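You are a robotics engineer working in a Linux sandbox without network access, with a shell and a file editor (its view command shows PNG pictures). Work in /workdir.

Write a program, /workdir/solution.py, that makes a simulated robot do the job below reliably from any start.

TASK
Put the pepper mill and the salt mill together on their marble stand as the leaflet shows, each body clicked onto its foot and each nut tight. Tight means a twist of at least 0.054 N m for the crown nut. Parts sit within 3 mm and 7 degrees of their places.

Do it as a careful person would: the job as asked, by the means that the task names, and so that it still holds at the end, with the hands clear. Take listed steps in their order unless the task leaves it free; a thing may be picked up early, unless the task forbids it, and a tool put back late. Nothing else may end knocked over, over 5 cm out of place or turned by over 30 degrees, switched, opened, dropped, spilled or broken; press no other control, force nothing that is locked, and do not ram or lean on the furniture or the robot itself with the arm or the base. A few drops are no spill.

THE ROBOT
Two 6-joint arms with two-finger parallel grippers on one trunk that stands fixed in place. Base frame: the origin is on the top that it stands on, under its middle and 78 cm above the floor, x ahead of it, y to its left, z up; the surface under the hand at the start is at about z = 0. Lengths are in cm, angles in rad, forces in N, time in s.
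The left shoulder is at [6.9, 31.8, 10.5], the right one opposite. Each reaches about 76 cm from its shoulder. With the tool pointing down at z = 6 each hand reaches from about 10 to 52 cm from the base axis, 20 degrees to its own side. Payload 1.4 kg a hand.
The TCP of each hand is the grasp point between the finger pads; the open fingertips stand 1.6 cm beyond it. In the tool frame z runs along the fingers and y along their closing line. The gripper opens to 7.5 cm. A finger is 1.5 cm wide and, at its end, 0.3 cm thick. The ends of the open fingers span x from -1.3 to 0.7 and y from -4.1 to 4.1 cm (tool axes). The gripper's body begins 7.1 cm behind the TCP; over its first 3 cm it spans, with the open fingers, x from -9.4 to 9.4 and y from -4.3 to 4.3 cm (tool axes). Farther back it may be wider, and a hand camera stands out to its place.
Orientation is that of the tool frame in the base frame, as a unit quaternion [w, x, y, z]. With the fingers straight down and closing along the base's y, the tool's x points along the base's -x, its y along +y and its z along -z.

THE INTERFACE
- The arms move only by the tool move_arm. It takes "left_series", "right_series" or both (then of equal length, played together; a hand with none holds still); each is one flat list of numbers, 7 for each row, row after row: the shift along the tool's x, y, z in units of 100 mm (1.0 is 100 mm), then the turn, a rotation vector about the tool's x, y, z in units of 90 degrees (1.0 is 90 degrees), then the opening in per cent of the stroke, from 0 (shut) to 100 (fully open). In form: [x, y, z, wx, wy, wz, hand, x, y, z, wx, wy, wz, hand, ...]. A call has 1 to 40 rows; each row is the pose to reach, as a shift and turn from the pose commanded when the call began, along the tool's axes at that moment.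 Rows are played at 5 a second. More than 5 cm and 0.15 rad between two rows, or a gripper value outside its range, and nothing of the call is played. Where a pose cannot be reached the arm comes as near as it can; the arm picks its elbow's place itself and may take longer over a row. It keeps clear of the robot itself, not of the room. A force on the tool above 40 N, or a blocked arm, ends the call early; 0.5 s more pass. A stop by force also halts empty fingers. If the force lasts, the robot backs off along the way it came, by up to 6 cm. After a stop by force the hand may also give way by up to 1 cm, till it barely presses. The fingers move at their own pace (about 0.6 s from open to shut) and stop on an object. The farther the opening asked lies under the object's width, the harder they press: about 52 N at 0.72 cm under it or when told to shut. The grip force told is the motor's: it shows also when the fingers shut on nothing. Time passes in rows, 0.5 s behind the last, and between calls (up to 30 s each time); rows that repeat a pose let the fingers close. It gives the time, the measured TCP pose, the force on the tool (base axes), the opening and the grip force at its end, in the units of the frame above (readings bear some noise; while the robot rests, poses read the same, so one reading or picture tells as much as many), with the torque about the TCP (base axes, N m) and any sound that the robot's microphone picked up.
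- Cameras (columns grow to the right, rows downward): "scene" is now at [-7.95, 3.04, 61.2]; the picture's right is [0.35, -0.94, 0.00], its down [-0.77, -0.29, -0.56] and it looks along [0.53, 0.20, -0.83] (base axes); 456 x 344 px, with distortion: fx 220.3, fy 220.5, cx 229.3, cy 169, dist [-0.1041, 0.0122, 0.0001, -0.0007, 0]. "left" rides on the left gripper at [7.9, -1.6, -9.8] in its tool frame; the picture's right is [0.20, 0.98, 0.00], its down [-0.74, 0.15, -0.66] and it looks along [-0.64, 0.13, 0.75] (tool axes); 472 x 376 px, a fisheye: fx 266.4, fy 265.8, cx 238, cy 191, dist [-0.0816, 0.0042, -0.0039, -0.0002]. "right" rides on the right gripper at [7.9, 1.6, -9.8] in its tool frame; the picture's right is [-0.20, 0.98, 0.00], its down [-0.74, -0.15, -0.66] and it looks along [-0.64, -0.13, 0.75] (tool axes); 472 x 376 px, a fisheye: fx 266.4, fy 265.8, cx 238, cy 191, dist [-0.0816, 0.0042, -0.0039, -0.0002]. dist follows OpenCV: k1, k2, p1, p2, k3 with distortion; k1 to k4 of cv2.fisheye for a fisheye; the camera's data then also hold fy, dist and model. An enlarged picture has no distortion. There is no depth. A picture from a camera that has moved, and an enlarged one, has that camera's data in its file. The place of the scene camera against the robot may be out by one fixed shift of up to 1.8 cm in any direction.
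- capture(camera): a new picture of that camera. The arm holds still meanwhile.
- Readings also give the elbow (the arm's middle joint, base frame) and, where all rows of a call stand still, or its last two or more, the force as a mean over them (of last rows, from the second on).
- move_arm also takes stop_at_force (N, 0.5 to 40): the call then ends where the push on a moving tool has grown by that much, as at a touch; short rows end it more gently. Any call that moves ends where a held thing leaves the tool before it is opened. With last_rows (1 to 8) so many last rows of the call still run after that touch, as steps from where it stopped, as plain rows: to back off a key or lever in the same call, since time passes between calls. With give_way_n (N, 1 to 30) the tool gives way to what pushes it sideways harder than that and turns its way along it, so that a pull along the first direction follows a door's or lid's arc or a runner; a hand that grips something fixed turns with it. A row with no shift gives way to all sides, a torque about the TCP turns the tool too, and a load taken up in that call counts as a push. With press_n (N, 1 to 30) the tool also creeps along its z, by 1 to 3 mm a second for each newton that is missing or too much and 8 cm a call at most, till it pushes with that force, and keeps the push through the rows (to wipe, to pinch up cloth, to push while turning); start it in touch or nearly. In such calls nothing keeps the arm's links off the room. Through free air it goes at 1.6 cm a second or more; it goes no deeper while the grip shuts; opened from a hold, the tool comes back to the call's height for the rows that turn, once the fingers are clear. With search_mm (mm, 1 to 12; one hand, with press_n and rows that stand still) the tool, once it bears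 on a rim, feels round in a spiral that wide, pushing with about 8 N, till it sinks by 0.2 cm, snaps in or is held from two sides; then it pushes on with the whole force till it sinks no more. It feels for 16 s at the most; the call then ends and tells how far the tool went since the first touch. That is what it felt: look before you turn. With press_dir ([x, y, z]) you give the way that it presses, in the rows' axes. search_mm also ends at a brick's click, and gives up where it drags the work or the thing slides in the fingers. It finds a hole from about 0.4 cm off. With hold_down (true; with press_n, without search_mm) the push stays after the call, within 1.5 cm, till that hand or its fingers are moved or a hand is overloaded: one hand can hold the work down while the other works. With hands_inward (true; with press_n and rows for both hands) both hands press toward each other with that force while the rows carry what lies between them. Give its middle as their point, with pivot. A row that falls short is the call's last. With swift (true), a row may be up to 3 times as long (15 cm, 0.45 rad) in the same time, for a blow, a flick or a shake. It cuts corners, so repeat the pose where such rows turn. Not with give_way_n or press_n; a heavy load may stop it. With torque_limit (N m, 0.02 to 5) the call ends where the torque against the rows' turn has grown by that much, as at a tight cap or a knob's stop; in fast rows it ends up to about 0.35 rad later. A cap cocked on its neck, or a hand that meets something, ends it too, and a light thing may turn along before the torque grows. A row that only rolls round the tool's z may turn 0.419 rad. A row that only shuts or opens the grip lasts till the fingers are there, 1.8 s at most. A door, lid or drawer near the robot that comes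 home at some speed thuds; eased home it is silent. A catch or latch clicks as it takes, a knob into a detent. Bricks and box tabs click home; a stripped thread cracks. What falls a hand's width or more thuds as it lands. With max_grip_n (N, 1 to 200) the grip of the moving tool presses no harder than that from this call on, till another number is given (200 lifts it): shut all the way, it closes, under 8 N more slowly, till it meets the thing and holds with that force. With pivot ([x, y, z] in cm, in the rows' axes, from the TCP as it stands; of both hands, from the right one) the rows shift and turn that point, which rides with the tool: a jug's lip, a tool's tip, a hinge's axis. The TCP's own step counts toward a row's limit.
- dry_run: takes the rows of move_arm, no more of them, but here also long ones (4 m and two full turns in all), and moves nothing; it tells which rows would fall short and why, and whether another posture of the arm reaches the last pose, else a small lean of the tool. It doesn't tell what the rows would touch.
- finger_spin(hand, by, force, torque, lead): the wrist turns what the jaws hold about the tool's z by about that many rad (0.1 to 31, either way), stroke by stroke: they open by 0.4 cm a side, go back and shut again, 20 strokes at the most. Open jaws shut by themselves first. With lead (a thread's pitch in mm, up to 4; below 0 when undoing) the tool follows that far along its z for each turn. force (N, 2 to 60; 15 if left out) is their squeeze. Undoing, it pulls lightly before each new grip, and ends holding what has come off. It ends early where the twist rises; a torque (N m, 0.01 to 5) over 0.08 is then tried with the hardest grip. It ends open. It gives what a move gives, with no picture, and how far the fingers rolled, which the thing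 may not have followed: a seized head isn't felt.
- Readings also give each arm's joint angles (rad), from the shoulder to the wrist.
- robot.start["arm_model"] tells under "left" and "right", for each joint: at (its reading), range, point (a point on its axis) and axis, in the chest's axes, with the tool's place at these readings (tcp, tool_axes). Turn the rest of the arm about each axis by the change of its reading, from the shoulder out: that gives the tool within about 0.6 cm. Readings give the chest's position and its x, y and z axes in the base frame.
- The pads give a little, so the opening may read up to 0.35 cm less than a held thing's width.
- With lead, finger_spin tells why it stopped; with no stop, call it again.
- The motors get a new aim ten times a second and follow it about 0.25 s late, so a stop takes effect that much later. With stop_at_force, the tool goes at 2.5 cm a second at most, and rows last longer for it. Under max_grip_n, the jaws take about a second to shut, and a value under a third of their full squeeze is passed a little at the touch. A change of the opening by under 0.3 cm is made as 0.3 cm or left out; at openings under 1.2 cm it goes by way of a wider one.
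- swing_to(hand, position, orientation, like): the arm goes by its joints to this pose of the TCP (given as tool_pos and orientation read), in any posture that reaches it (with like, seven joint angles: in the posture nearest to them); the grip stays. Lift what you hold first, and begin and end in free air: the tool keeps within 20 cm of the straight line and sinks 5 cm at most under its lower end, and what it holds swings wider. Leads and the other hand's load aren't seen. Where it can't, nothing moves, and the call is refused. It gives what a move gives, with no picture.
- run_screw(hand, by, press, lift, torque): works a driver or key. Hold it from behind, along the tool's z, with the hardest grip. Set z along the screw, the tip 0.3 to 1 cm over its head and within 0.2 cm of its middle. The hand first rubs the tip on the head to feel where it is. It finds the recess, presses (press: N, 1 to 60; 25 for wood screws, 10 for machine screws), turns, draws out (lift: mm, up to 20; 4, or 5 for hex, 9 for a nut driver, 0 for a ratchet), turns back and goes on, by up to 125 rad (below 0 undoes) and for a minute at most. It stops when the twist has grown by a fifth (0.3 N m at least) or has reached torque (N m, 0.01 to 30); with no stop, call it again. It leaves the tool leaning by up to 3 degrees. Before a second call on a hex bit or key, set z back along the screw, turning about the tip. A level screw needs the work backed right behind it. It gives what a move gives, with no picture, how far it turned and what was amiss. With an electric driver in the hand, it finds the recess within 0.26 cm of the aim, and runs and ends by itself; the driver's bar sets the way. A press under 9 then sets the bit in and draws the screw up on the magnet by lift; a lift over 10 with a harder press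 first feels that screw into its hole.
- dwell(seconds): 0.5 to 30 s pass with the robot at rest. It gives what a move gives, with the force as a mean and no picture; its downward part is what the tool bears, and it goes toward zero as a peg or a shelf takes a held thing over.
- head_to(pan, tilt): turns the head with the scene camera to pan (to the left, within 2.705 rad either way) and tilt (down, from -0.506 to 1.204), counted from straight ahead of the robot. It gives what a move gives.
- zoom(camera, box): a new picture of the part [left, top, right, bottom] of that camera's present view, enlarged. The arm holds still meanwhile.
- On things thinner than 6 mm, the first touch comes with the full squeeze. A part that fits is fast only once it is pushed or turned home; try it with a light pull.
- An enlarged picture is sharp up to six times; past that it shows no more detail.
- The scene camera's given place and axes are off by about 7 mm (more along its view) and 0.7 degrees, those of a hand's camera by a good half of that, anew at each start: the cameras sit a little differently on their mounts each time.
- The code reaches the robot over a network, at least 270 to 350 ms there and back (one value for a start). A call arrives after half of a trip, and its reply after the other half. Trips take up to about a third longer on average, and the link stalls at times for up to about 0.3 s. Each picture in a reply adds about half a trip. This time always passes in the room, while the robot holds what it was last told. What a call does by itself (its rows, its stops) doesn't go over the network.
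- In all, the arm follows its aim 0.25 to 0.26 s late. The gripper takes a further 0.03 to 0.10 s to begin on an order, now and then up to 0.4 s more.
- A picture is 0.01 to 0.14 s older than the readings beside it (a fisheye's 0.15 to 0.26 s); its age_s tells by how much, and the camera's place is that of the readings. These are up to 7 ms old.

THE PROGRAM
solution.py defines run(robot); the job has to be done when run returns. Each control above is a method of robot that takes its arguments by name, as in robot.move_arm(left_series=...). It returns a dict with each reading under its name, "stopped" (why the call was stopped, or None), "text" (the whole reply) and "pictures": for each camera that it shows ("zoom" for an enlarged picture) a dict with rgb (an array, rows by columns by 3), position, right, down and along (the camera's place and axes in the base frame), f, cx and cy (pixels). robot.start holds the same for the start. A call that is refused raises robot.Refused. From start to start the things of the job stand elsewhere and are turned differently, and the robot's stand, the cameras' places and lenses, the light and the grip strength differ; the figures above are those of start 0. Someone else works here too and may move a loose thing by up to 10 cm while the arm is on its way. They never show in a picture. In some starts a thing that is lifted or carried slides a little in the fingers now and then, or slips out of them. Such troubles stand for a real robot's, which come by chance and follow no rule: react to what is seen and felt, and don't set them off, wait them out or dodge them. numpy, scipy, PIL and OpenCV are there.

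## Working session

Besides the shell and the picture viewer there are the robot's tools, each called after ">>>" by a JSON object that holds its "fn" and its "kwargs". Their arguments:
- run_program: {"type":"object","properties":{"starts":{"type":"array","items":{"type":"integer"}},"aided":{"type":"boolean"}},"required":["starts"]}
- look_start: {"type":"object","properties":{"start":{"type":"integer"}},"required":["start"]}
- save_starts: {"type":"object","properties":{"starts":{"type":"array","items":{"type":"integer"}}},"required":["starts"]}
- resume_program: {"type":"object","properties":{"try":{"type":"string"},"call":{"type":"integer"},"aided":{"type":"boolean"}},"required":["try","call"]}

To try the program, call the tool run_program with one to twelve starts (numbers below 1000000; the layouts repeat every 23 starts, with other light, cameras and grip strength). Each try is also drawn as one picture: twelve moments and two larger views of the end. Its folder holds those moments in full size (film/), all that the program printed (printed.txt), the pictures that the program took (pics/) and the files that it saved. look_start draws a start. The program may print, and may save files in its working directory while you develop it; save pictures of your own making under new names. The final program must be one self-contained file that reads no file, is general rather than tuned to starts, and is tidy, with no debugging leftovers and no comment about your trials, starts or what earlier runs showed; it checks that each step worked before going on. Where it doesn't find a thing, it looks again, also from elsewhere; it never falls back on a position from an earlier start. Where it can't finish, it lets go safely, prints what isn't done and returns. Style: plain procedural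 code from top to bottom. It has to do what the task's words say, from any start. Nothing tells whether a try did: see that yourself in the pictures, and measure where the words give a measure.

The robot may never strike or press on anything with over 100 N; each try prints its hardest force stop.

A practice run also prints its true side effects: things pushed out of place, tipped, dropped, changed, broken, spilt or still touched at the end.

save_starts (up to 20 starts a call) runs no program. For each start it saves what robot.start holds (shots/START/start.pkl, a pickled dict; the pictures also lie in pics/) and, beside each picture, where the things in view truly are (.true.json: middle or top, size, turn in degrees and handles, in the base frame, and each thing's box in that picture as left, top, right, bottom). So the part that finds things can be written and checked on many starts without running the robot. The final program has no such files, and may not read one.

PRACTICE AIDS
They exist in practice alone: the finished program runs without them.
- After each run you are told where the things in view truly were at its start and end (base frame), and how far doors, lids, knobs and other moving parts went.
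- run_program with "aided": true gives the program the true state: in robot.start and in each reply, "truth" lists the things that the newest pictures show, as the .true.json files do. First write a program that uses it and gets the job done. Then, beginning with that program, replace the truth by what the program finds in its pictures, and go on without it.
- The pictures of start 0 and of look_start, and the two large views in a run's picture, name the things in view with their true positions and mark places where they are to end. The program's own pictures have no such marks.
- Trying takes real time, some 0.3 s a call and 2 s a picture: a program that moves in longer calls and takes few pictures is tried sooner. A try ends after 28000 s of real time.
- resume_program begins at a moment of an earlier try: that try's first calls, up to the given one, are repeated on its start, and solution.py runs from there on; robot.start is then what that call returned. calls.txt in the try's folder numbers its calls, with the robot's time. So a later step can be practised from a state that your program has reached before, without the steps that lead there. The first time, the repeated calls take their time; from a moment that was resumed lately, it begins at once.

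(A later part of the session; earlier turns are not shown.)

```bash
cd /workdir && wc -l src/*.py && cat src/1_base.py src/2_arm.py
```

```text
  159 src/1_base.py
  203 src/2_arm.py
  342 src/3_sight.py
  182 src/4_survey.py
  192 src/5_parts.py
  112 src/6_moves.py
  135 src/7_pick.py
  425 src/8_fit.py
 1750 total
"""Assemble the pepper mill and the salt mill on their marble stand with the left arm.

The arm is calibrated against the stand, every part is found by matching its outline in
the hand camera's pictures, and each one is steered onto its mill by sight.
Lengths are in cm, angles in rad.
"""
from types import SimpleNamespace

import cv2
import numpy as np
from scipy.spatial import ConvexHull
from scipy.spatial.transform import Rotation

UP = np.array([0.0, 0.0, 1.0])
DEG = np.pi / 180

# Sections of the turned parts as (radius, height), anticlockwise.
PROFILE = {
    'foot': [(.65, 0), (2.49, 0), (2.49, 1.3), (1.99, 1.3), (1.99, 1.77), (1.88, 1.9), (1.75, 1.9),
             (1.68, 1.8), (1.68, .4), (.65, .4)],
    'shaft': [(0, 1.2), (1.11, 1.2), (1.13, 1.48), (.7, 2.71), (.3, 2.71), (.3, 12.72),
              (.28, 12.72), (.28, 13.89), (.18, 14), (0, 14)],
    'ring': [(1.2, 0), (1.5, 0), (1.6, .09), (1.6, 2.51), (1.5, 2.6), (1.3, 2.6), (1.2, 2.49)],
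    'spring': [(.49, 0), (.56, 0), (.59, .07), (.59, 2.73), (.56, 2.8), (.49, 2.8), (.46, 2.73), (.46, .07)],
    'body': [(2.05, 0), (2.51, 0), (2.51, 1), (2.47, 1.14), (2.5, 1.6), (2.46, 2.52), (2.19, 4), (2.08, 5.22),
             (2.22, 6.28), (2.43, 7.43), (2.38, 7.9), (2.29, 8.2), (1.79, 8.2), (1.65, 1)],
    'head': [(.35, 0), (1.5, 0), (1.57, .48), (2.06, .59), (2.44, 1.08), (2.54, 1.67), (2.42, 2.27),
             (2.05, 2.83), (1.31, 3.22), (.35, 3.3)],
    'nut': [(0, 0), (.84, 0), (.84, 1.02), (.74, 1.33), (.39, 1.53), (0, 1.6)],
    'cone': [(0, 1.2), (1.11, 1.2), (1.13, 1.48), (.7, 2.71), (0, 2.71)],
    'holder': [(.6, 0), (1.5, 0), (1.5, 1.15), (1.42, 1.25), (.6, 1.25)],
    'rim': [(2.66, 0), (2.88, 0), (2.88, .4), (2.66, .4)],
}
PROFILE = {kind: np.array(points, float) for kind, points in PROFILE.items()}

# The stand's frame lies in the middle of its top, with the labels at -x and pepper at +y.
STAND_HALF = (4.59, 9.0)
STAND_THICK = 2.0
SEAT_Y = {'pepper': 4.8, 'salt': -4.8}
LABEL_X, LABEL_HALF = -3.77, (0.64, 2.66)
BLOCK_THICK = 3.6

# Sections of a finger in the tool frame: z, x from, x to, inner face, outer face.
FINGER = np.array([(1.6, .68, -.03, 0, .3), (.6, .78, -.81, -.05, .39), (-.6, .81, -1.84, -.02, .57),
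                   (-2, .9, -3.14, .07, .92), (-4, 1.05, -4.9, .18, 1.64), (-6, 1.11, -7.65, .2, 2.45)])
FULL_OPENING = 7.5
TIP = np.array([0.33, 0, 1.6])

MILLS = ('pepper', 'salt')
WOODEN = ('body', 'foot', 'head')

S = SimpleNamespace()


class Trouble(Exception):
    """A step could not be done."""


# ---------------------------------------------------------------- geometry

def unit(v):
    return v / (np.linalg.norm(v, axis=-1, keepdims=True) + 1e-12)


def rot(vector):
    return cv2.Rodrigues(np.asarray(vector, float))[0]


def rotvec(R):
    return Rotation.from_matrix(R).as_rotvec()


def squared_up(R):
    U, _, V = np.linalg.svd(R)
    return U @ V


def swing(a, b):
    """The smallest rotation that takes direction a to direction b."""
    axis = np.cross(a, b)
    return rot(unit(axis) * np.arctan2(np.linalg.norm(axis), a @ b))


def tool_axes(heading, tilt):
    """Fingers down, their tips leaning by tilt toward heading; the camera is behind them."""
    return rot(UP * heading) @ rot([0, -tilt, 0]) @ np.diag([-1.0, 1.0, -1.0])


def thing(kind, pos, R=None, **more):
    return SimpleNamespace(kind=kind, pos=np.array(pos, float), R=np.eye(3) if R is None else R, **more)


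def copy(item, **changes):
    return SimpleNamespace(**{**vars(item), **changes})


def name(part):
    return f'the {part.mill} {part.kind}'


def height(kind):
    return PROFILE[kind][:, 1].max()


def radius(kind):
    return PROFILE[kind][:, 0].max()


def on_axis(part, h):
    return part.pos + h * part.R[:, 2]


def lean(part):
    return np.arccos(np.clip(part.R[2, 2], -1, 1))


def yaw_of(item):
    return np.arctan2(item.R[1, 0], item.R[0, 0])


def flat_distance(a, b):
    return np.linalg.norm((np.asarray(a) - b)[..., :2], axis=-1)


def seat(mill):
    return S.stand.pos + SEAT_Y[mill] * S.stand.R[:, 1]


def board_z():
    return S.stand.pos[2] - STAND_THICK


def finger_corners(width, side, grown=0.0):
    """Corners of one finger's sections in the tool frame."""
    return np.array([[(x, side * (width / 2 + y), z + grown)
                      for x, y in ((x0 + grown, y0 - grown), (x0 + grown, y1 + grown),
                                   (x1 - grown, y1 + grown), (x1 - grown, y0 - grown))]
                     for z, x0, x1, y0, y1 in FINGER])


def box(xs, ys, zs):
    return np.array([(x, y, z) for x in xs for y in ys for z in zs], float)


def hand_pieces(width):
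    """Corners of the hand's convex pieces in the tool frame: fingers, palm, wrist, camera stalk, camera."""
    pieces = []
    for side in (1, -1):
        corners = finger_corners(width, side, 0.04)
        pieces += [corners[:3].reshape(-1, 3), corners[2:].reshape(-1, 3)]
    stalk = np.vstack([box([-1.5], (-1.9, -.6), (-13, -14.2)), box([8], (-2.1, -.9), (-10.3, -11.5))])
    return pieces + [box((-9.5, 1.1), (-4.6, 4.6), (-6.3, -10.5)), box((-7.5, -1.3), (-3.1, 3.1), (-10.5, -19)),
                     stalk, box((7.2, 10.2), (-3, 0), (-8.6, -12.2))]


def half_spaces(corners):
    return np.unique(ConvexHull(corners).equations.round(4), axis=0)


# ---------------------------------------------------------------- the arm

JOINTS = [0, 1, 3, 4, 5, 6]
# A joint stays put until its aim is this far away; the elbow also droops a little.
FRICTION = np.array([.0075, .015, .0195, .017, .014, .017])
DROOP = np.array([0, 0, .003, 0, 0, 0])
STIFFNESS = np.array([80, 80, 80, 10, 10, 10])
# Spread of the arm's unknown errors: joint zeros, sag per N m, tool shift and turn, base tilt.
ERROR_SPREAD = np.array([.008, .007, .009, .035, .035, .05, .0008, .0012, .0012, .004,
                         .05, .05, .05, .008, .008, .008, .002, .004])
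LINK_WEIGHT = np.array([14.4, 9.6, 4.6, 3.9, 6.9])


def learn_arm(start):
    model = start['arm_model']['left']
    chest_axes = np.array(start['chest axes'], float).T
    chest = np.array(start['chest position'], float)
    S.arm = SimpleNamespace(
        points=np.array(model['point'])[JOINTS] @ chest_axes.T + chest,
        axes=unit(np.array(model['axis'])[JOINTS] @ chest_axes.T),
        at=np.array(model['at'])[JOINTS], limits=np.array(model['range'])[JOINTS],
        tcp=chest_axes @ model['tcp'] + chest, R=squared_up(chest_axes @ np.array(model['tool_axes']).T))
    S.errors = np.zeros(len(ERROR_SPREAD))
    S.drift = np.zeros(3)
    S.opening = FULL_OPENING
    take_reading(start)
    S.aim = S.q.copy()


def chain(q):
    """Tool place, tool axes, joint points and joint axes of an arm without errors."""
    R, shift, points, axes = np.eye(3), np.zeros(3), [], []
    for point, axis, turn in zip(S.arm.points, S.arm.axes, q - S.arm.at):
        points.append(R @ point + shift)
        axes.append(R @ axis)
        R = R @ rot(axis * turn)
        shift = points[-1] - R @ point
    return R @ S.arm.tcp + shift, R @ S.arm.R, np.array(points), np.array(axes)


def jacobian(q, point=None):
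    P, _, points, axes = chain(q)
    return np.vstack([np.cross(axes, (P if point is None else point) - points).T, axes.T])


def tool_pose(q=None, errors=None):
    """Where the tool truly is at these joint readings. The drift is the error last seen near by."""
    q = S.q if q is None else q
    errors = S.errors if errors is None else errors
    _, R, points, axes = chain(q)
    middles = np.vstack([(points[1:4] + points[2:5]) / 2, points[5], points[5] + 4 * R[:, 2]])
    bent = q + errors[:6]
    for j in range(1, 5):
        arm = LINK_WEIGHT[j - 1:] @ (middles[j - 1:] - points[j]) / 100
        bent[j] += errors[5 + j] * (axes[j, 1] * arm[0] - axes[j, 0] * arm[1])
    P, R = chain(bent)[:2]
    level, base = rot([errors[16], errors[17], 0]), S.arm.points[0]
    return level @ (P + R @ errors[10:13] - base) + base + S.drift, level @ R @ rot(errors[13:16])


def joints_for(P, R, near, pose_of=tool_pose):
    """Joint readings that put the tool at this pose, or None if there are none near by."""
    q = near.copy()
    for _ in range(25):
        p, r = pose_of(q)[:2]
        miss = np.r_[P - p, rotvec(R @ r.T)]
        if np.abs(miss * [1, 1, 1, 10, 10, 10]).max() < 0.003:
            return q
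        step = np.linalg.lstsq(jacobian(q), miss, rcond=1e-5)[0]
        q = q + step * min(1, 0.5 / np.abs(step).max())
    return None


def joint_room(q):
    """How far a posture is from the joints' limits and from bringing the hand camera against the upper arm."""
    if q is None:
        return -1.0
    P, R, points, _ = chain(q)
    camera, upper = P + R @ [8.7, -1.5, -10.4] - points[1], points[2] - points[1]
    gap = np.linalg.norm(camera - np.clip(camera @ upper / (upper @ upper), 0, 1) * upper)
    return min((q - S.arm.limits[:, 0]).min(), (S.arm.limits[:, 1] - q).min(), (gap - 6.6) / 25)


def posture_for(P, R):
    """Joint readings for a pose, from the ordinary elbow-up posture."""
    out = P - 15 * R[:, 2] - S.arm.points[0]
    return joints_for(P, R, np.array([np.arctan2(out[1], out[0]) * S.arm.axes[0, 2], -0.1, 1.8, 1.0, 1.57, 0]))


def take_reading(reply):
    """Keep a reply; the finer position reading sharpens the rounded joint angles."""
    q = np.array(reply['left_joint angles'])[JOINTS]
    J = jacobian(q)[:3]
    miss = np.array(reply['left_tool_pos']) - chain(q)[0]
    S.q = q + J.T @ np.linalg.solve(J @ J.T + 100 * np.eye(3), miss)
    S.width, S.squeeze = reply['left_gripper_width'], reply['left_grip_force']
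    S.force, S.torque = reply['left_wrist_force'], reply['left_wrist_torque']
    if S.held and ('snap' in reply['text'] or 'click' in reply['text']):
        S.held.clicked = True


def reset_aim():
    """Tell the arm to stay where it is, so that its aim is known again."""
    P, R = chain(S.q)[:2]
    x, y, z, w = Rotation.from_matrix(R).as_quat()
    S.aim = S.q.copy()
    take_reading(S.robot.swing_to(hand='left', position=P.tolist(), orientation=[w, x, y, z]))


def play(aims, openings=None, **options):
    """Send joint aims as rows. Returns what the robot told meanwhile."""
    steps, rows, (P0, R0) = [], [], chain(S.aim)[:2]
    for last, aim, opening in zip([S.aim] + aims, aims, openings or [S.opening] * len(aims)):
        motion = jacobian(aim) @ (aim - last)
        count = int(max(np.linalg.norm(motion[:3]) / 4.7, np.linalg.norm(motion[3:]) / 0.142)) + 1
        steps += [(between, opening) for between in np.linspace(last, aim, count + 1)[1:]]
    for aim, opening in steps[:40]:
        P, R = chain(aim)[:2]
        rows += [*(R0.T @ (P - P0) / 10), *(rotvec(R0.T @ R) / (90 * DEG)), 100 * opening / FULL_OPENING]
    reply = S.robot.move_arm(left_series=[float(v) for v in rows], **options)
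    S.aim, S.opening, told = aim.copy(), opening, reply['text']
    take_reading(reply)
    fell_short = 'out of reach' in told
    if reply['stopped'] or fell_short:
        reset_aim()
    if S.held and not gripped(S.held):
        lost, S.held = S.held, None
        carried(lost)
        raise Trouble(f'{name(lost)} has slipped out of the fingers')
    if reply['stopped'] and (S.held or 'left the tool' not in told):
        raise Trouble(f"the arm was stopped: {reply['stopped']}")
    if fell_short and np.linalg.norm(chain(S.q)[0] - P) > 2:
        raise Trouble('a pose is out of reach')
    if steps[40:] and not reply['stopped']:
        told += play(*map(list, zip(*steps[40:])), **options)
    return told


def aims_along(postures):
    """Aims that lead each joint by its friction, so that it follows these postures."""
    lead = np.clip((S.aim - S.q + DROOP) / FRICTION, -1, 1)
    aims, last = [], S.q
    for q in postures:
        lead = np.clip(lead + (q - last) / 0.001, -1, 1)
        aims.append(np.clip(q + lead * FRICTION - DROOP, S.arm.limits[:, 0] + 1e-3, S.arm.limits[:, 1] - 1e-3))
        last = q
    return aims


def eased(shift, turn, step, turn_step=0.115):
    """Shares of a way, one for each row, that start and end gently."""
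    count = int(np.ceil(1.5 * max(np.linalg.norm(shift) / step, np.linalg.norm(turn) / turn_step))) + 1
    u = np.arange(1, count + 1) / count
    return u * u * (3 - 2 * u)


def postures_along(q, poses, step, about=np.zeros(3), turn_step=0.115):
    """Postures from q through the poses, such that the point `about` (tool frame) moves in straight lines."""
    (P0, R0), postures = tool_pose(q), []
    for P1, R1 in poses:
        a, b, turn = P0 + R0 @ about, P1 + R1 @ about, rotvec(R1 @ R0.T)
        for u in eased(P1 - P0, turn, step, turn_step):
            R = rot(turn * u) @ R0
            q = joints_for(a + u * (b - a) - R @ about, R, q)
            if joint_room(q) < -0.03:
                raise Trouble('a pose is out of reach')
            postures.append(q)
        P0, R0 = P1, R1
    return postures


def postures_between(a, b):
    """Postures on the way that the joints take most simply, which curves round the arm's base."""
    motion = jacobian((a + b) / 2) @ (b - a)
    return [a + u * (b - a) for u in eased(motion[:3], motion[3:], 3.5, 0.14)]


def reachable_posture(P, R):
    q = posture_for(P, R)
    if joint_room(q) < -0.03:
        raise Trouble('a pose is out of reach')
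    return q


def move(*poses, step=3.0):
    play(aims_along(postures_along(S.q, poses, step)))


def glide(P, R):
    """Go from one pose high over the table to another."""
    play(aims_along(postures_between(S.q, reachable_posture(P, R))))


def set_jaws(opening, **options):
    """Open or shut the jaws with the joints resting in the middle of their friction."""
    rest = S.q - DROOP
    play([rest] * 3, [S.opening, opening, opening], **options)
    for _ in range(3):
        if abs(S.width - opening) < 0.3 or (S.width > opening and S.squeeze > 2):
            break
        play([rest] * 2)
```

```bash
cd /workdir && cat src/3_sight.py src/4_survey.py
```

```text
# ---------------------------------------------------------------- pictures

def camera_of(picture):
    image = np.sqrt(picture['rgb'].astype(np.float32) / 255 + 0.02)
    return SimpleNamespace(
        pos=np.array(picture['position'], float),
        R=squared_up(np.c_[picture['right'], picture['down'], picture['along']]),
        focal=np.array([picture['f'], picture.get('fy', picture['f'])]),
        centre=np.array([picture['cx'], picture['cy']]), size=np.array(image.shape[1::-1]),
        model=picture.get('model'), dist=picture.get('dist'),
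        rgb=picture['rgb'], image=cv2.GaussianBlur(image, (0, 0), 0.7), fields={}, blinds=[])


def project(cam, X):
    v = (X - cam.pos) @ cam.R
    xy = v[..., :2] / np.maximum(v[..., 2:], 1e-3)
    if cam.model:
        r = np.linalg.norm(xy, axis=-1, keepdims=True) + 1e-9
        bent = np.arctan(r) if cam.model == 'fisheye' else r
        xy = xy * bent / r * (1 + cam.dist[0] * bent ** 2 + cam.dist[1] * bent ** 4)
    return xy * cam.focal + cam.centre


def in_frame(cam, pixels, border=3):
    return ((pixels > border) & (pixels < cam.size - 1 - border)).all(-1)


def ray_axes(cam, point):
    """The camera's axes, turned to look straight at a point."""
    return swing(cam.R[:, 2], unit(point - cam.pos)) @ cam.R


def hand_camera_pose(q=None, errors=None):
    P, R = tool_pose(q, errors)
    return P + R @ S.mount.pos, R @ S.mount.R


def blinds_for(camera):
    """Half-spaces, in a camera's frame, of the convex pieces of the arm that hide things from it."""
    lens, (P, R) = S.lens[camera], tool_pose()
    pieces = [piece @ R.T + P for piece in hand_pieces(S.width)]
    if camera == 'left':
        pieces = pieces[:5]
    else:
        joints, cube = chain(S.q)[2][1:], box(*[(-3.2, 3.2)] * 3)
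        pieces += [np.vstack([a + cube, b + cube]) for a, b in zip(joints, joints[1:])]
    return [half_spaces((piece - lens.pos) @ lens.R) for piece in pieces]


def look(points, margin, camera='left'):
    """An enlarged picture that shows these points with a margin (cm) round them."""
    lens = S.lens[camera]
    if camera == 'left':
        lens.pos, lens.R = hand_camera_pose()
    points = np.atleast_2d(points)
    pixels = project(lens, points)
    border = margin * lens.focal[0] / np.linalg.norm(points - lens.pos, axis=1)[:, None]
    low, high = (pixels - border).min(0), (pixels + border).max(0)
    shape = lens.size if camera == 'scene' else np.full(2, lens.size[1])
    half = shape / 2 * np.clip(((high - low) / shape).max(), 1 / 6.5, 0.99)
    middle = np.clip((low + high) / 2, half, lens.size - half)
    reply = S.robot.zoom(camera=camera, box=[int(v) for v in np.r_[middle - half, middle + half]])
    cam = camera_of(reply['pictures']['zoom'])
    cam.pos, cam.R, cam.blinds = lens.pos.copy(), lens.R.copy(), blinds_for(camera)
    return cam


def hues(cam):
    """The picture without its brightness, which takes out shadows and the marble's veins."""
    logs = np.log(cam.image)
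    return copy(cam, image=0.8 * (logs - logs.mean(2, keepdims=True)), fields={})


def sample(image, pixels):
    pixels = pixels.astype(np.float32)
    return cv2.remap(image, pixels[..., 0], pixels[..., 1], cv2.INTER_LINEAR, borderMode=cv2.BORDER_REPLICATE)


# ---------------------------------------------------------------- outlines

def line(a, b, step):
    """Points along a straight edge, each with its direction and how far it may be smoothed."""
    a, b = np.array(a, float), np.array(b, float)
    count = int(np.ceil(np.linalg.norm(b - a) / step))
    u = (np.arange(count)[:, None] + 0.5) / count
    return np.c_[a + u * (b - a), np.tile(unit(b - a), (count, 1)), np.full(count, 0.26)]


def arc(r, z, angle):
    """Edge points on a level circle round the axis."""
    c, s = np.cos(angle), np.sin(angle)
    return np.c_[r * c, r * s, z + 0 * c, -s, c, 0 * c, 0 * c]


def turned_outline(profile, eye, step):
    """Silhouette and sharp rims of a turned part, in its own frame."""
    far, bearing = np.hypot(eye[0], eye[1]), np.arctan2(eye[1], eye[0])
    sides = np.roll(profile, -1, 0) - profile
    normals = unit(np.c_[sides[:, 1], -sides[:, 0]])
    edges = []
    for i, (r, z) in enumerate(profile):
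        count = int(2 * np.pi * r / step)
        angle = (np.arange(count) + 0.5) * 2 * np.pi / max(count, 1)
        before, after = (n[0] * (far * np.cos(angle) - r) + n[1] * (eye[2] - z) > 0 for n in normals[[i - 1, i]])
        sharp = normals[i - 1] @ normals[i] < 0.6
        edges.append(arc(r, z, angle[(before ^ after) | (before & after & sharp)] + bearing))
        if normals[i, 0] > 0.01:
            grazing = (r - normals[i, 1] * (eye[2] - z) / normals[i, 0]) / far
            if abs(grazing) < 1:
                r1, z1 = profile[i] + sides[i]
                for a in bearing + np.arccos(grazing) * np.array([1, -1]):
                    c, s = np.cos(a), np.sin(a)
                    edges.append(line((r * c, r * s, z), (r1 * c, r1 * s, z1), step))
    return np.vstack(edges)


def spring_outline(eye, step, coils, held):
    """A spring's edges. With coils, also their run over its near side and, marked -1, their absence below it.

    The upper end of a held spring is left out, for it is easily mistaken for a coil.
    """
    edges = turned_outline(PROFILE['spring'], eye, 0.08 if coils else step)
    if not coils:
        return edges[edges[:, 2] < (2.5 if held else 3)]
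    angle = np.arctan2(eye[1], eye[0]) + np.linspace(-1.15, 1.15, 7)
    runs = [arc(radius('spring'), z, angle) for z in np.linspace(0.05, height('spring') - 0.05, 24)]
    gaps = [arc(radius('spring'), z, angle) - np.eye(7)[6] for z in np.linspace(-0.1, -0.3, 6)]
    return np.vstack([edges] + runs + gaps)


def stand_outline(eye, step):
    (hx, hy), (lx, ly), edges = STAND_HALF, LABEL_HALF, []
    for side, y in zip((1, -1), SEAT_Y.values()):
        z = -STAND_THICK * (side * eye[0] > hx)
        edges.append(line((side * hx, -hy, z), (side * hx, hy, z), step))
        z = -STAND_THICK * (side * eye[1] > hy)
        edges.append(line((-hx, side * hy, z), (hx, side * hy, z), step))
        for k in (1, -1):
            edges.append(line((LABEL_X + k * lx, y - ly + .5, 0), (LABEL_X + k * lx, y + ly - .5, 0), step))
            edges.append(line((LABEL_X - .2, y + k * ly, 0), (LABEL_X + .2, y + k * ly, 0), step))
        angle = np.arange(0, 2 * np.pi, step / radius('rim'))
        near = np.cos(angle) * eye[0] + np.sin(angle) * (eye[1] - y) > 0
        for r, raised in ((PROFILE['rim'][0, 0], near), (radius('rim'), ~near)):
            edges.append(arc(r, height('rim') * raised, angle) + y * np.eye(7)[1])
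    return np.vstack(edges)


def fingers_outline(width, eye, step):
    edges = []
    for side in (1, -1):
        corners = finger_corners(width, side)
        for level, (a, b) in enumerate(zip(corners[:-2], corners[1:-1])):
            normals = np.cross(np.roll(a, -1, 0) - a, b - a)
            normals *= np.sign(((a - a.mean(0)) * normals).sum(1))[:, None]
            facing = ((eye - a) * normals).sum(1) > 0
            edges += [line(a[k], b[k], step) for k in range(4) if facing[k] != facing[k - 1]]
            edges += [line(a[k], a[(k + 1) % 4], step / 2) for k in range(4) if facing[k] and level == 0]
    return np.vstack(edges)


def hidden_by_turned(part, X, eye):
    """Which points a turned part hides from the eye."""
    start, way = (X - part.pos) @ part.R, unit(eye - X) @ part.R
    a = PROFILE[part.kind] - [0.015, 0]
    side = np.roll(a, -1, 0) - a
    rise = np.where(np.abs(side[:, 1]) < 1e-3, 1e-3, side[:, 1])
    slope = side[:, 0] / rise
    r0, dr = a[:, 0] + slope * (start[:, 2:] - a[:, 1]), slope * way[:, 2:]
    A = (way[:, :2] ** 2).sum(1, keepdims=True) - dr ** 2
    B = (way[:, :2] * start[:, :2]).sum(1, keepdims=True) - r0 * dr
    disc = B ** 2 - A * ((start[:, :2] ** 2).sum(1, keepdims=True) - r0 ** 2)
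    hidden = np.zeros(len(X), bool)
    for sign in (1, -1):
        t = (-B + sign * np.sqrt(np.maximum(disc, 0))) / (A + 1e-12)
        u = (start[:, 2:] + t * way[:, 2:] - a[:, 1]) / rise
        hidden |= ((disc > 0) & (t > 0.08) & (u >= 0) & (u <= 1)).any(1)
    return hidden


def hidden_by_hand(cam, X):
    V, hidden = (X - cam.pos) @ cam.R, np.zeros(len(X), bool)
    for planes in cam.blinds:
        away = V @ planes[:, :3].T
        t = -planes[:, 3] / (away + 1e-12)
        hidden |= np.where(away < 0, t, 0).max(1).clip(0) < np.where(away >= 0, t, 1).min(1).clip(None, 1)
    return hidden


def outline(cam, item, others=(), spacing=4.0, clipped=True, coils=False):
    """Rows of (point, direction, smoothing length) for the edges of a thing that the camera sees."""
    eye = (cam.pos - item.pos) @ item.R
    step = spacing * np.linalg.norm(eye) / cam.focal[0]
    if item.kind == 'stand':
        edges = stand_outline(eye, step)
    elif item.kind == 'fingers':
        edges = fingers_outline(item.width, eye, step)
    elif item.kind == 'spring':
        edges = spring_outline(eye, step, coils, getattr(item, 'held', False))
    else:
        edges = turned_outline(PROFILE[item.kind], eye, step)
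    edges = np.c_[edges[:, :3] @ item.R.T + item.pos, edges[:, 3:6] @ item.R.T, edges[:, 6]]
    if clipped:
        edges = edges[in_frame(cam, project(cam, edges[:, :3]))]
        if item.kind != 'fingers':
            edges = edges[~hidden_by_hand(cam, edges[:, :3])]
    sight = unit(on_axis(item, 1) - cam.pos)
    for other in [item] + [o for o in others if o is not item]:
        if other.kind in PROFILE and (item.kind == 'stand' or np.linalg.norm(
                np.cross(on_axis(other, height(other.kind) / 2) - cam.pos, sight)) < 5 + height(other.kind) + (
                height(item.kind) if item.kind in PROFILE else 0)):
            edges = edges[~hidden_by_turned(other, edges[:, :3], cam.pos)]
    return edges


def in_picture(cam, edges):
    """Pixels of edge points and the unit normals of the edges there."""
    pixels = project(cam, edges[:, :3])
    along = unit(project(cam, edges[:, :3] + 0.01 * edges[:, 3:6]) - pixels)
    return pixels, np.c_[-along[:, 1], along[:, 0]]


# ---------------------------------------------------------------- matching

def edge_field(cam, blur):
    """Direction of the edges at this scale as a doubled angle, fading out where they are faint."""
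    blur = 1.4 ** np.round(np.log(max(blur, 1.0)) / np.log(1.4))
    if blur not in cam.fields:
        soft = cv2.GaussianBlur(cam.image, (0, 0), blur) * (blur * 2.5 / 8)
        gx, gy = cv2.Sobel(soft, -1, 1, 0), cv2.Sobel(soft, -1, 0, 1)
        xx, xy, yy = (gx * gx).sum(2), (gx * gy).sum(2), (gy * gy).sum(2)
        cam.fields[blur] = (np.dstack([xx - yy, 2 * xy]) / (xx + yy + 0.05 ** 2)[..., None]).astype(np.float32)
    return cam.fields[blur]


def match(cam, edges, shifts, grain):
    """How well the edges agree with the picture for each shift; grain is the shifts' spacing."""
    if len(edges) < 8:
        return np.zeros(len(shifts))
    edges = edges[np.linspace(0, len(edges) - 1, min(len(edges), 160)).astype(int)]
    nx, ny = in_picture(cam, edges)[1].T
    field = edge_field(cam, 0.4 * grain * cam.focal[0] / np.linalg.norm(edges[:, :3].mean(0) - cam.pos))
    pixels = project(cam, edges[None, :, :3] + shifts[:, None])
    found = sample(field, pixels)
    agree = np.maximum(found[..., 0] * (nx * nx - ny * ny) + found[..., 1] * 2 * nx * ny, 0) ** 2
    return (agree * in_frame(cam, pixels) * np.where(edges[:, 6] < 0, -1, 1)).mean(1)


def grid(reach, grain, depth=0.0, layer=1.0):
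    """Points of a level grid, or of several such layers."""
    u, w = (np.arange(-round(span / step), round(span / step) + 1) * step
            for span, step in ((reach, grain), (depth, layer)))
    return np.stack(np.meshgrid(u, u, w), -1).reshape(-1, 3)


def best_shift(cams, items, others, reach, axes, depth=0.0):
    """The shift at which the items' outlines match best, and how well they do.

    It is sought within `reach` along the first two axes and within `depth` along the third.
    """
    others = items + [o for o in others if not any(o is item for item in items)]
    outlines = [np.vstack([outline(cam, item, others, 2.5, coils=True) for item in items]) for cam in cams]
    weights = np.array([min(len(edges), 60) for edges in outlines]) + 1e-6
    shift, grain, layer = np.zeros(3), max(reach / 12, 0.05), max(depth / 6, 0.1)
    for steps in (grid(reach, grain, depth, layer), grid(1.4 * grain, grain / 3, min(depth, 2 * layer), layer / 3)):
        shifts = shift + steps
        scores = weights @ [match(cam, edges, shifts @ axes.T, grain) for cam, edges in zip(cams, outlines)]
        scores *= 1 - 0.1 * ((shifts / [reach, reach, depth + 1e-6]) ** 2).sum(1)
        shift, grain = shifts[scores.argmax()], grain / 3
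    return axes @ shift, scores.max() / weights.sum()


def snap(cams, item, others, reach, axes=np.eye(3), depth=0.0):
    shift, score = best_shift(cams, [item], others, reach, axes, depth)
    item.pos = item.pos + shift
    return score


def nearest_edges(cam, edges, width):
    """For each edge point: the offset along its normal to a strong edge near by, and its strength."""
    pixels, normals = in_picture(cam, edges)
    span = np.maximum(3, edges[:, 6] * cam.focal[0] / np.linalg.norm(edges[:, :3] - cam.pos, axis=1))
    along = normals[:, ::-1] * [1, -1] * span[:, None]
    steps = np.arange(-width - 1, width + 1.01, 0.5)
    across = pixels[:, None] + steps[:, None] * normals[:, None]
    strip = sum(sample(cam.image, across + k * along[:, None]) for k in np.arange(-3, 4) / 7) / 7
    slope = np.linalg.norm(strip[:, 2:] - strip[:, :-2], axis=2)
    left, middle, right = slope[:, :-2], slope[:, 1:-1], slope[:, 2:]
    merit = ((middle > left) & (middle >= right)) * np.minimum(middle, 0.1) * np.exp(-1.4 * (steps[2:-2] / width) ** 2)
    best = np.arange(len(edges)), merit.argmax(1)
    curve = np.minimum(left[best] - 2 * middle[best] + right[best], -1e-6)
    offset = steps[2:-2][best[1]] + np.clip(0.25 * (left[best] - right[best]) / curve, -0.5, 0.5)
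    return normals, offset, np.clip(middle[best] / 0.03, 0, 1) * (merit[best] > 0)


def slack(movers, about, shift=0.0, turn=0.0, axes=np.eye(3)):
    """How far things or cameras may be, together, from their supposed pose: along and about the axes."""
    basis = np.zeros((6, 6))
    basis[:3, :3], basis[3:, 3:] = axes * shift, axes * turn
    return movers, np.array(about), basis


def refine(cams, items, slacks, others=(), widths=(0.25, 0.15, 0.1, 0.05, 0.03)):
    """Move what has slack until the outlines of the items lie on picture edges, sought within the widths.

    Each item gets `support`, the share of its outline that is confirmed. Returns the first slack's covariance.
    """
    others = list(items) + [o for o in others if not any(o is item for item in items)]
    spent = np.zeros(6 * len(slacks))
    for reach in widths:
        found = [np.zeros((0, len(spent) + 4))]
        for cam in cams:
            width = np.clip(reach * cam.focal[0] / np.linalg.norm(items[0].pos - cam.pos), 2.5, 14)
            for number, item in enumerate(items):
                edges = outline(cam, item, others, 4.0 if cam is cams[0] else 2.0)
                if not len(edges):
                    continue
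                normals, offset, strength = nearest_edges(cam, edges, width)
                X = edges[:, :3]
                pull = np.stack([((project(cam, X + 1e-3 * e) - project(cam, X)) * normals).sum(1) / 1e-3
                                 for e in np.eye(3)], 1)
                found.append(np.column_stack(
                    [sum((mover is item) - (mover is cam) for mover in movers)
                     * np.c_[pull, np.cross(X - about, pull)] @ basis for movers, about, basis in slacks]
                    + [offset, strength, np.tile([max(0.8, 0.35 * width), number], (len(X), 1))]))
        found, change = np.vstack(found), np.zeros(len(spent))
        J, (offset, strength, scale, owner) = found[:, :-4], found[:, -4:].T
        for _ in range(8):
            weight = strength / (1 + ((offset - J @ change) / scale) ** 2) ** 2 / (3 * scale) ** 2
            information = J.T @ (J * weight[:, None]) + np.eye(len(spent))
            change = np.linalg.solve(information, J.T @ (weight * offset) - spent)
        spent += change
        for (movers, about, basis), amounts in zip(slacks, change.reshape(-1, 6)):
            shift, turn = (basis @ amounts)[:3], rot((basis @ amounts)[3:])
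            for mover in movers:
                mover.pos, mover.R = about + turn @ (mover.pos - about) + shift, turn @ mover.R
    confirmed = strength * (np.abs(offset - J @ change) < 1.8 * scale)
    for number, item in enumerate(items):
        item.support = confirmed[owner == number].sum() / max((owner == number).sum(), 20)
    basis = slacks[0][2]
    return basis @ np.linalg.inv(information)[:6, :6] @ basis.T


# ---------------------------------------------------------------- calibration

WIDE = (0.8, 0.65, 0.5, 0.4, 0.27, 0.2, 0.13)


def bearing(point):
    out = point - S.arm.points[0]
    return np.arctan2(out[1], out[0])


def lookout(heading, distance=17, z=25, tilt=27 * DEG):
    """A pose above everything on the table, looking outward from the arm's base."""
    base = S.arm.points[0]
    return (np.array([base[0] + distance * np.cos(heading), base[1] + distance * np.sin(heading), z]),
            tool_axes(heading, tilt))


def rise_from_start():
    """Go straight up, then draw the hand in and to the left, out of the scene camera's view."""
    reset_aim()
    P, R = tool_pose()
    heading = bearing(P)
    move((P + UP * max(0, 14.5 - P[2]), R), (np.r_[P[:2], 25], tool_axes(heading, 30 * DEG)), lookout(heading))
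    glide(*lookout(60 * DEG))


def calibrate_mount():
    """Find where the hand camera sits, from the outline of the open fingers."""
    for _ in range(3):
        P, R = tool_pose()
        cam = look(P + np.array([(0, -4.2, 1), (0, 4.2, 1), (-2, 0, -3)]) @ R.T, 1.5)
        fingers = thing('fingers', P, R, width=S.width)
        for reach, depth in ((1.4, 1.6), (0.3, 0.6)):
            snap([cam], fingers, (), reach, ray_axes(cam, P), depth)
        refine([cam], [fingers], [slack([fingers], P, 0.5)])
        S.mount.pos = S.mount.pos - R.T @ (fingers.pos - P)
        if fingers.support > 0.62:
            return
        glide(*lookout(bearing(P) - 25 * DEG))
    raise Trouble('the fingers were not seen clearly')


def stand_pattern(grain):
    """The stand from above with some board round it, as logarithms of red/green and green/blue."""
    x, y = np.meshgrid(*[np.arange(-half - 1.4, half + 1.41, grain / 4) for half in STAND_HALF], indexing='ij')
    pattern = np.tile(np.float32([.15, .65]), x.shape + (1,))
    pattern[(np.abs(x) < STAND_HALF[0]) & (np.abs(y) < STAND_HALF[1])] = .05, .1
    for mill, colour in (('pepper', (.55, .35)), ('salt', (-.9, -.15))):
        aside = np.abs(y - SEAT_Y[mill])
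        label = (np.abs(x - LABEL_X) < LABEL_HALF[0]) & (aside < LABEL_HALF[1])
        pattern[label | (np.abs(np.hypot(x, aside) - 2.77) < 0.2)] = colour
    return cv2.resize(pattern, None, fx=0.25, fy=0.25, interpolation=cv2.INTER_AREA)


def stand_guesses(cam, middle, grain=0.4):
    """For each turn of the stand, the place where its colours match best; the likeliest first."""
    colours = np.log(cam.rgb.astype(np.float32) + 15)
    colours, pattern = colours[..., :2] - colours[..., 1:], stand_pattern(grain)
    u = np.arange(-52, 52, grain)
    plane, guesses = np.stack(np.meshgrid(u, u, [0], indexing='ij'), -1)[:, :, 0], []
    for yaw in np.arange(0, 360, 6) * DEG:
        places = middle + plane @ rot(UP * yaw).T
        pixels = project(cam, places)
        above = sample(colours, pixels) * in_frame(cam, pixels)[..., None]
        scores = cv2.matchTemplate(above, pattern, cv2.TM_CCOEFF_NORMED)
        corner = np.unravel_index(scores.argmax(), scores.shape)
        guesses.append((scores.max(), thing('stand', places[tuple(corner + np.array(pattern.shape[:2]) // 2)],
                                            rot(UP * yaw))))
    return sorted(guesses, key=lambda guess: -guess[0])


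def fit_stand(cam, guess, reach):
    """The stand as a picture shows it, with the covariance of its pose; None if it is not seen clearly."""
    plain = hues(cam)
    for turn in sorted(box(*[(0, -5, 5)] * 3), key=np.linalg.norm)[:11]:
        stand = thing('stand', guess.pos, rot(turn * DEG) @ guess.R)
        loose = [slack([stand], stand.pos, 2.0, 0.1)]
        snap([plain], stand, things(), reach, ray_axes(cam, stand.pos), 0.6 * reach)
        refine([plain], [stand], loose, things(), WIDE)
        stand.spread = refine([cam], [stand], loose, things(), (0.13, 0.1, 0.05))
        if stand.support > 0.85:
            return stand
    return None


def find_stand(z):
    """Search the scene camera's view for the stand, whose top is at z."""
    lens = S.lens['scene']
    ahead = lens.pos + lens.R[:, 2] * (z - lens.pos[2]) / lens.R[2, 2]
    for heading in (None, 100 * DEG, -20 * DEG):
        if heading:
            glide(*lookout(heading))
        for _, stand in stand_guesses(look(ahead, 42, 'scene'), ahead)[:2]:
            close = look(stand.pos, 10.5, 'scene')
            plain = hues(close)
            snap([plain], stand, things(), 1.5)
            for cam, widths in ((plain, WIDE), (close, WIDE[-2:])):
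                refine([cam], [stand], [slack([stand], stand.pos, 1.0, [.01, .01, .1])], things(), widths)
            if stand.support > 0.65:
                pos = close.pos + (stand.pos - close.pos) * (z - close.pos[2]) / (stand.pos - close.pos)[2]
                return thing('stand', pos, rot(UP * yaw_of(stand)))
    raise Trouble('the marble stand was not found')


def sight_stand(q, cam, reach):
    """Measure the hand camera's pose against the stand and refit the arm's errors. Tells whether that worked."""
    cam.pos, cam.R = hand_camera_pose(q)
    stand = fit_stand(cam, S.stand, reach)
    if stand:
        whiten = np.linalg.inv(np.linalg.cholesky(stand.spread + np.diag([.07] * 3 + [.004] * 3) ** 2))
        S.sights.append((q, (stand.pos - cam.pos) @ cam.R, cam.R.T @ stand.R, whiten))
        fit_errors()
    return bool(stand)


def fit_errors():
    def misses(x):
        errors, pos, R = x[:-4] * ERROR_SPREAD, x[-4:-1], rot(UP * x[-1])
        out = [x[:-4], [(pos[2] - BLOCK_THICK - STAND_THICK) / 0.5]]
        for q, seen_pos, seen_R, whiten in S.sights:
            eye, axes = hand_camera_pose(q, errors)
            out.append(whiten @ np.r_[eye + axes @ seen_pos - pos, rotvec(axes @ seen_R @ R.T)])
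        return np.concatenate(out)

    x = np.r_[S.errors / ERROR_SPREAD, S.stand.pos, yaw_of(S.stand)]
    miss = misses(x)
    J = np.array([(misses(x + 1e-3 * e) - miss) / 1e-3 for e in np.eye(len(x))]).T
    for step in range(8):
        weight = 1 / np.sqrt(1 + (miss / 2) ** 2 * (step > 1))
        x = x - np.linalg.solve(J.T @ (J * weight[:, None]), J.T @ (weight * miss))
        miss = misses(x)
    S.errors, S.stand.pos, S.stand.R = x[:-4] * ERROR_SPREAD, x[-4:-1], rot(UP * x[-1])


def calibrate_arm():
    """Look at the stand from several postures, the low ones last."""
    S.sights, unclear = [], []
    for turn, side, back, z, tilt in ((0, 0, 13, 25, 27), (40, 0, 6, 22, 30), (0, 8, 9, 23, 38), (-40, 0, 6, 22, 30),
                                      (0, -7, 9, 22, 20), (25, 0, 7, 14, 8), (-20, 0, 6, 14, 38), (0, 0, 3, 22, 22)):
        heading = bearing(S.stand.pos) + turn * DEG
        P = S.stand.pos + rot(UP * heading) @ [-back, side, 0]
        move((np.r_[P[:2], z], tool_axes(heading, tilt * DEG)))
        reach = 4.0 if len(S.sights) < 1 else 2.5 if len(S.sights) < 3 else 1.5
        cam = look(S.stand.pos + box((-4.6, 4.6), (-9, 9), [0]) @ S.stand.R.T, 0.5 + reach)
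        if not sight_stand(S.q, cam, reach):
            unclear.append((S.q, cam))
    for q, cam in unclear:
        sight_stand(q, cam, 1.0)
    if len(S.sights) < 5:
        raise Trouble('the stand was not seen well enough to calibrate the arm')


def calibrate_scene():
    """Correct the scene camera's pose by the stand, which is now known."""
    for turn, least in ((60, 0.86), (75, 0.75), (45, 0.65)):
        glide(*lookout(bearing(S.stand.pos) + turn * DEG, 32))
        cam, seen = look(S.stand.pos, 13, 'scene'), copy(S.stand)
        plain = hues(cam)
        snap([plain], seen, (), 4.0, ray_axes(cam, seen.pos), 2.5)
        refine([plain], [seen], [slack([seen], seen.pos, 1.5, [0, 0, .06])], (), WIDE)
        refine([cam], [seen], [slack([seen], seen.pos, 1.0, 0.014)], (), WIDE[3:])
        if seen.support > least:
            turn = S.stand.R @ seen.R.T
            S.lens['scene'].pos, S.lens['scene'].R = S.stand.pos + turn @ (cam.pos - seen.pos), turn @ cam.R
            return
    raise Trouble('the scene camera does not see the stand clearly')


def get_ready(robot):
    S.robot, S.parts, S.holders, S.held = robot, {}, [], None
    learn_arm(robot.start)
    S.lens = {camera: camera_of(robot.start['pictures'][camera]) for camera in ('left', 'scene')}
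    P, R = chain(S.q)[:2]
    S.mount = thing('mount', (S.lens['left'].pos - P) @ R, R.T @ S.lens['left'].R)
    rise_from_start()
    calibrate_mount()
    S.stand = find_stand(BLOCK_THICK + STAND_THICK)
    glide(*lookout(30 * DEG))
    calibrate_arm()
    calibrate_scene()
```

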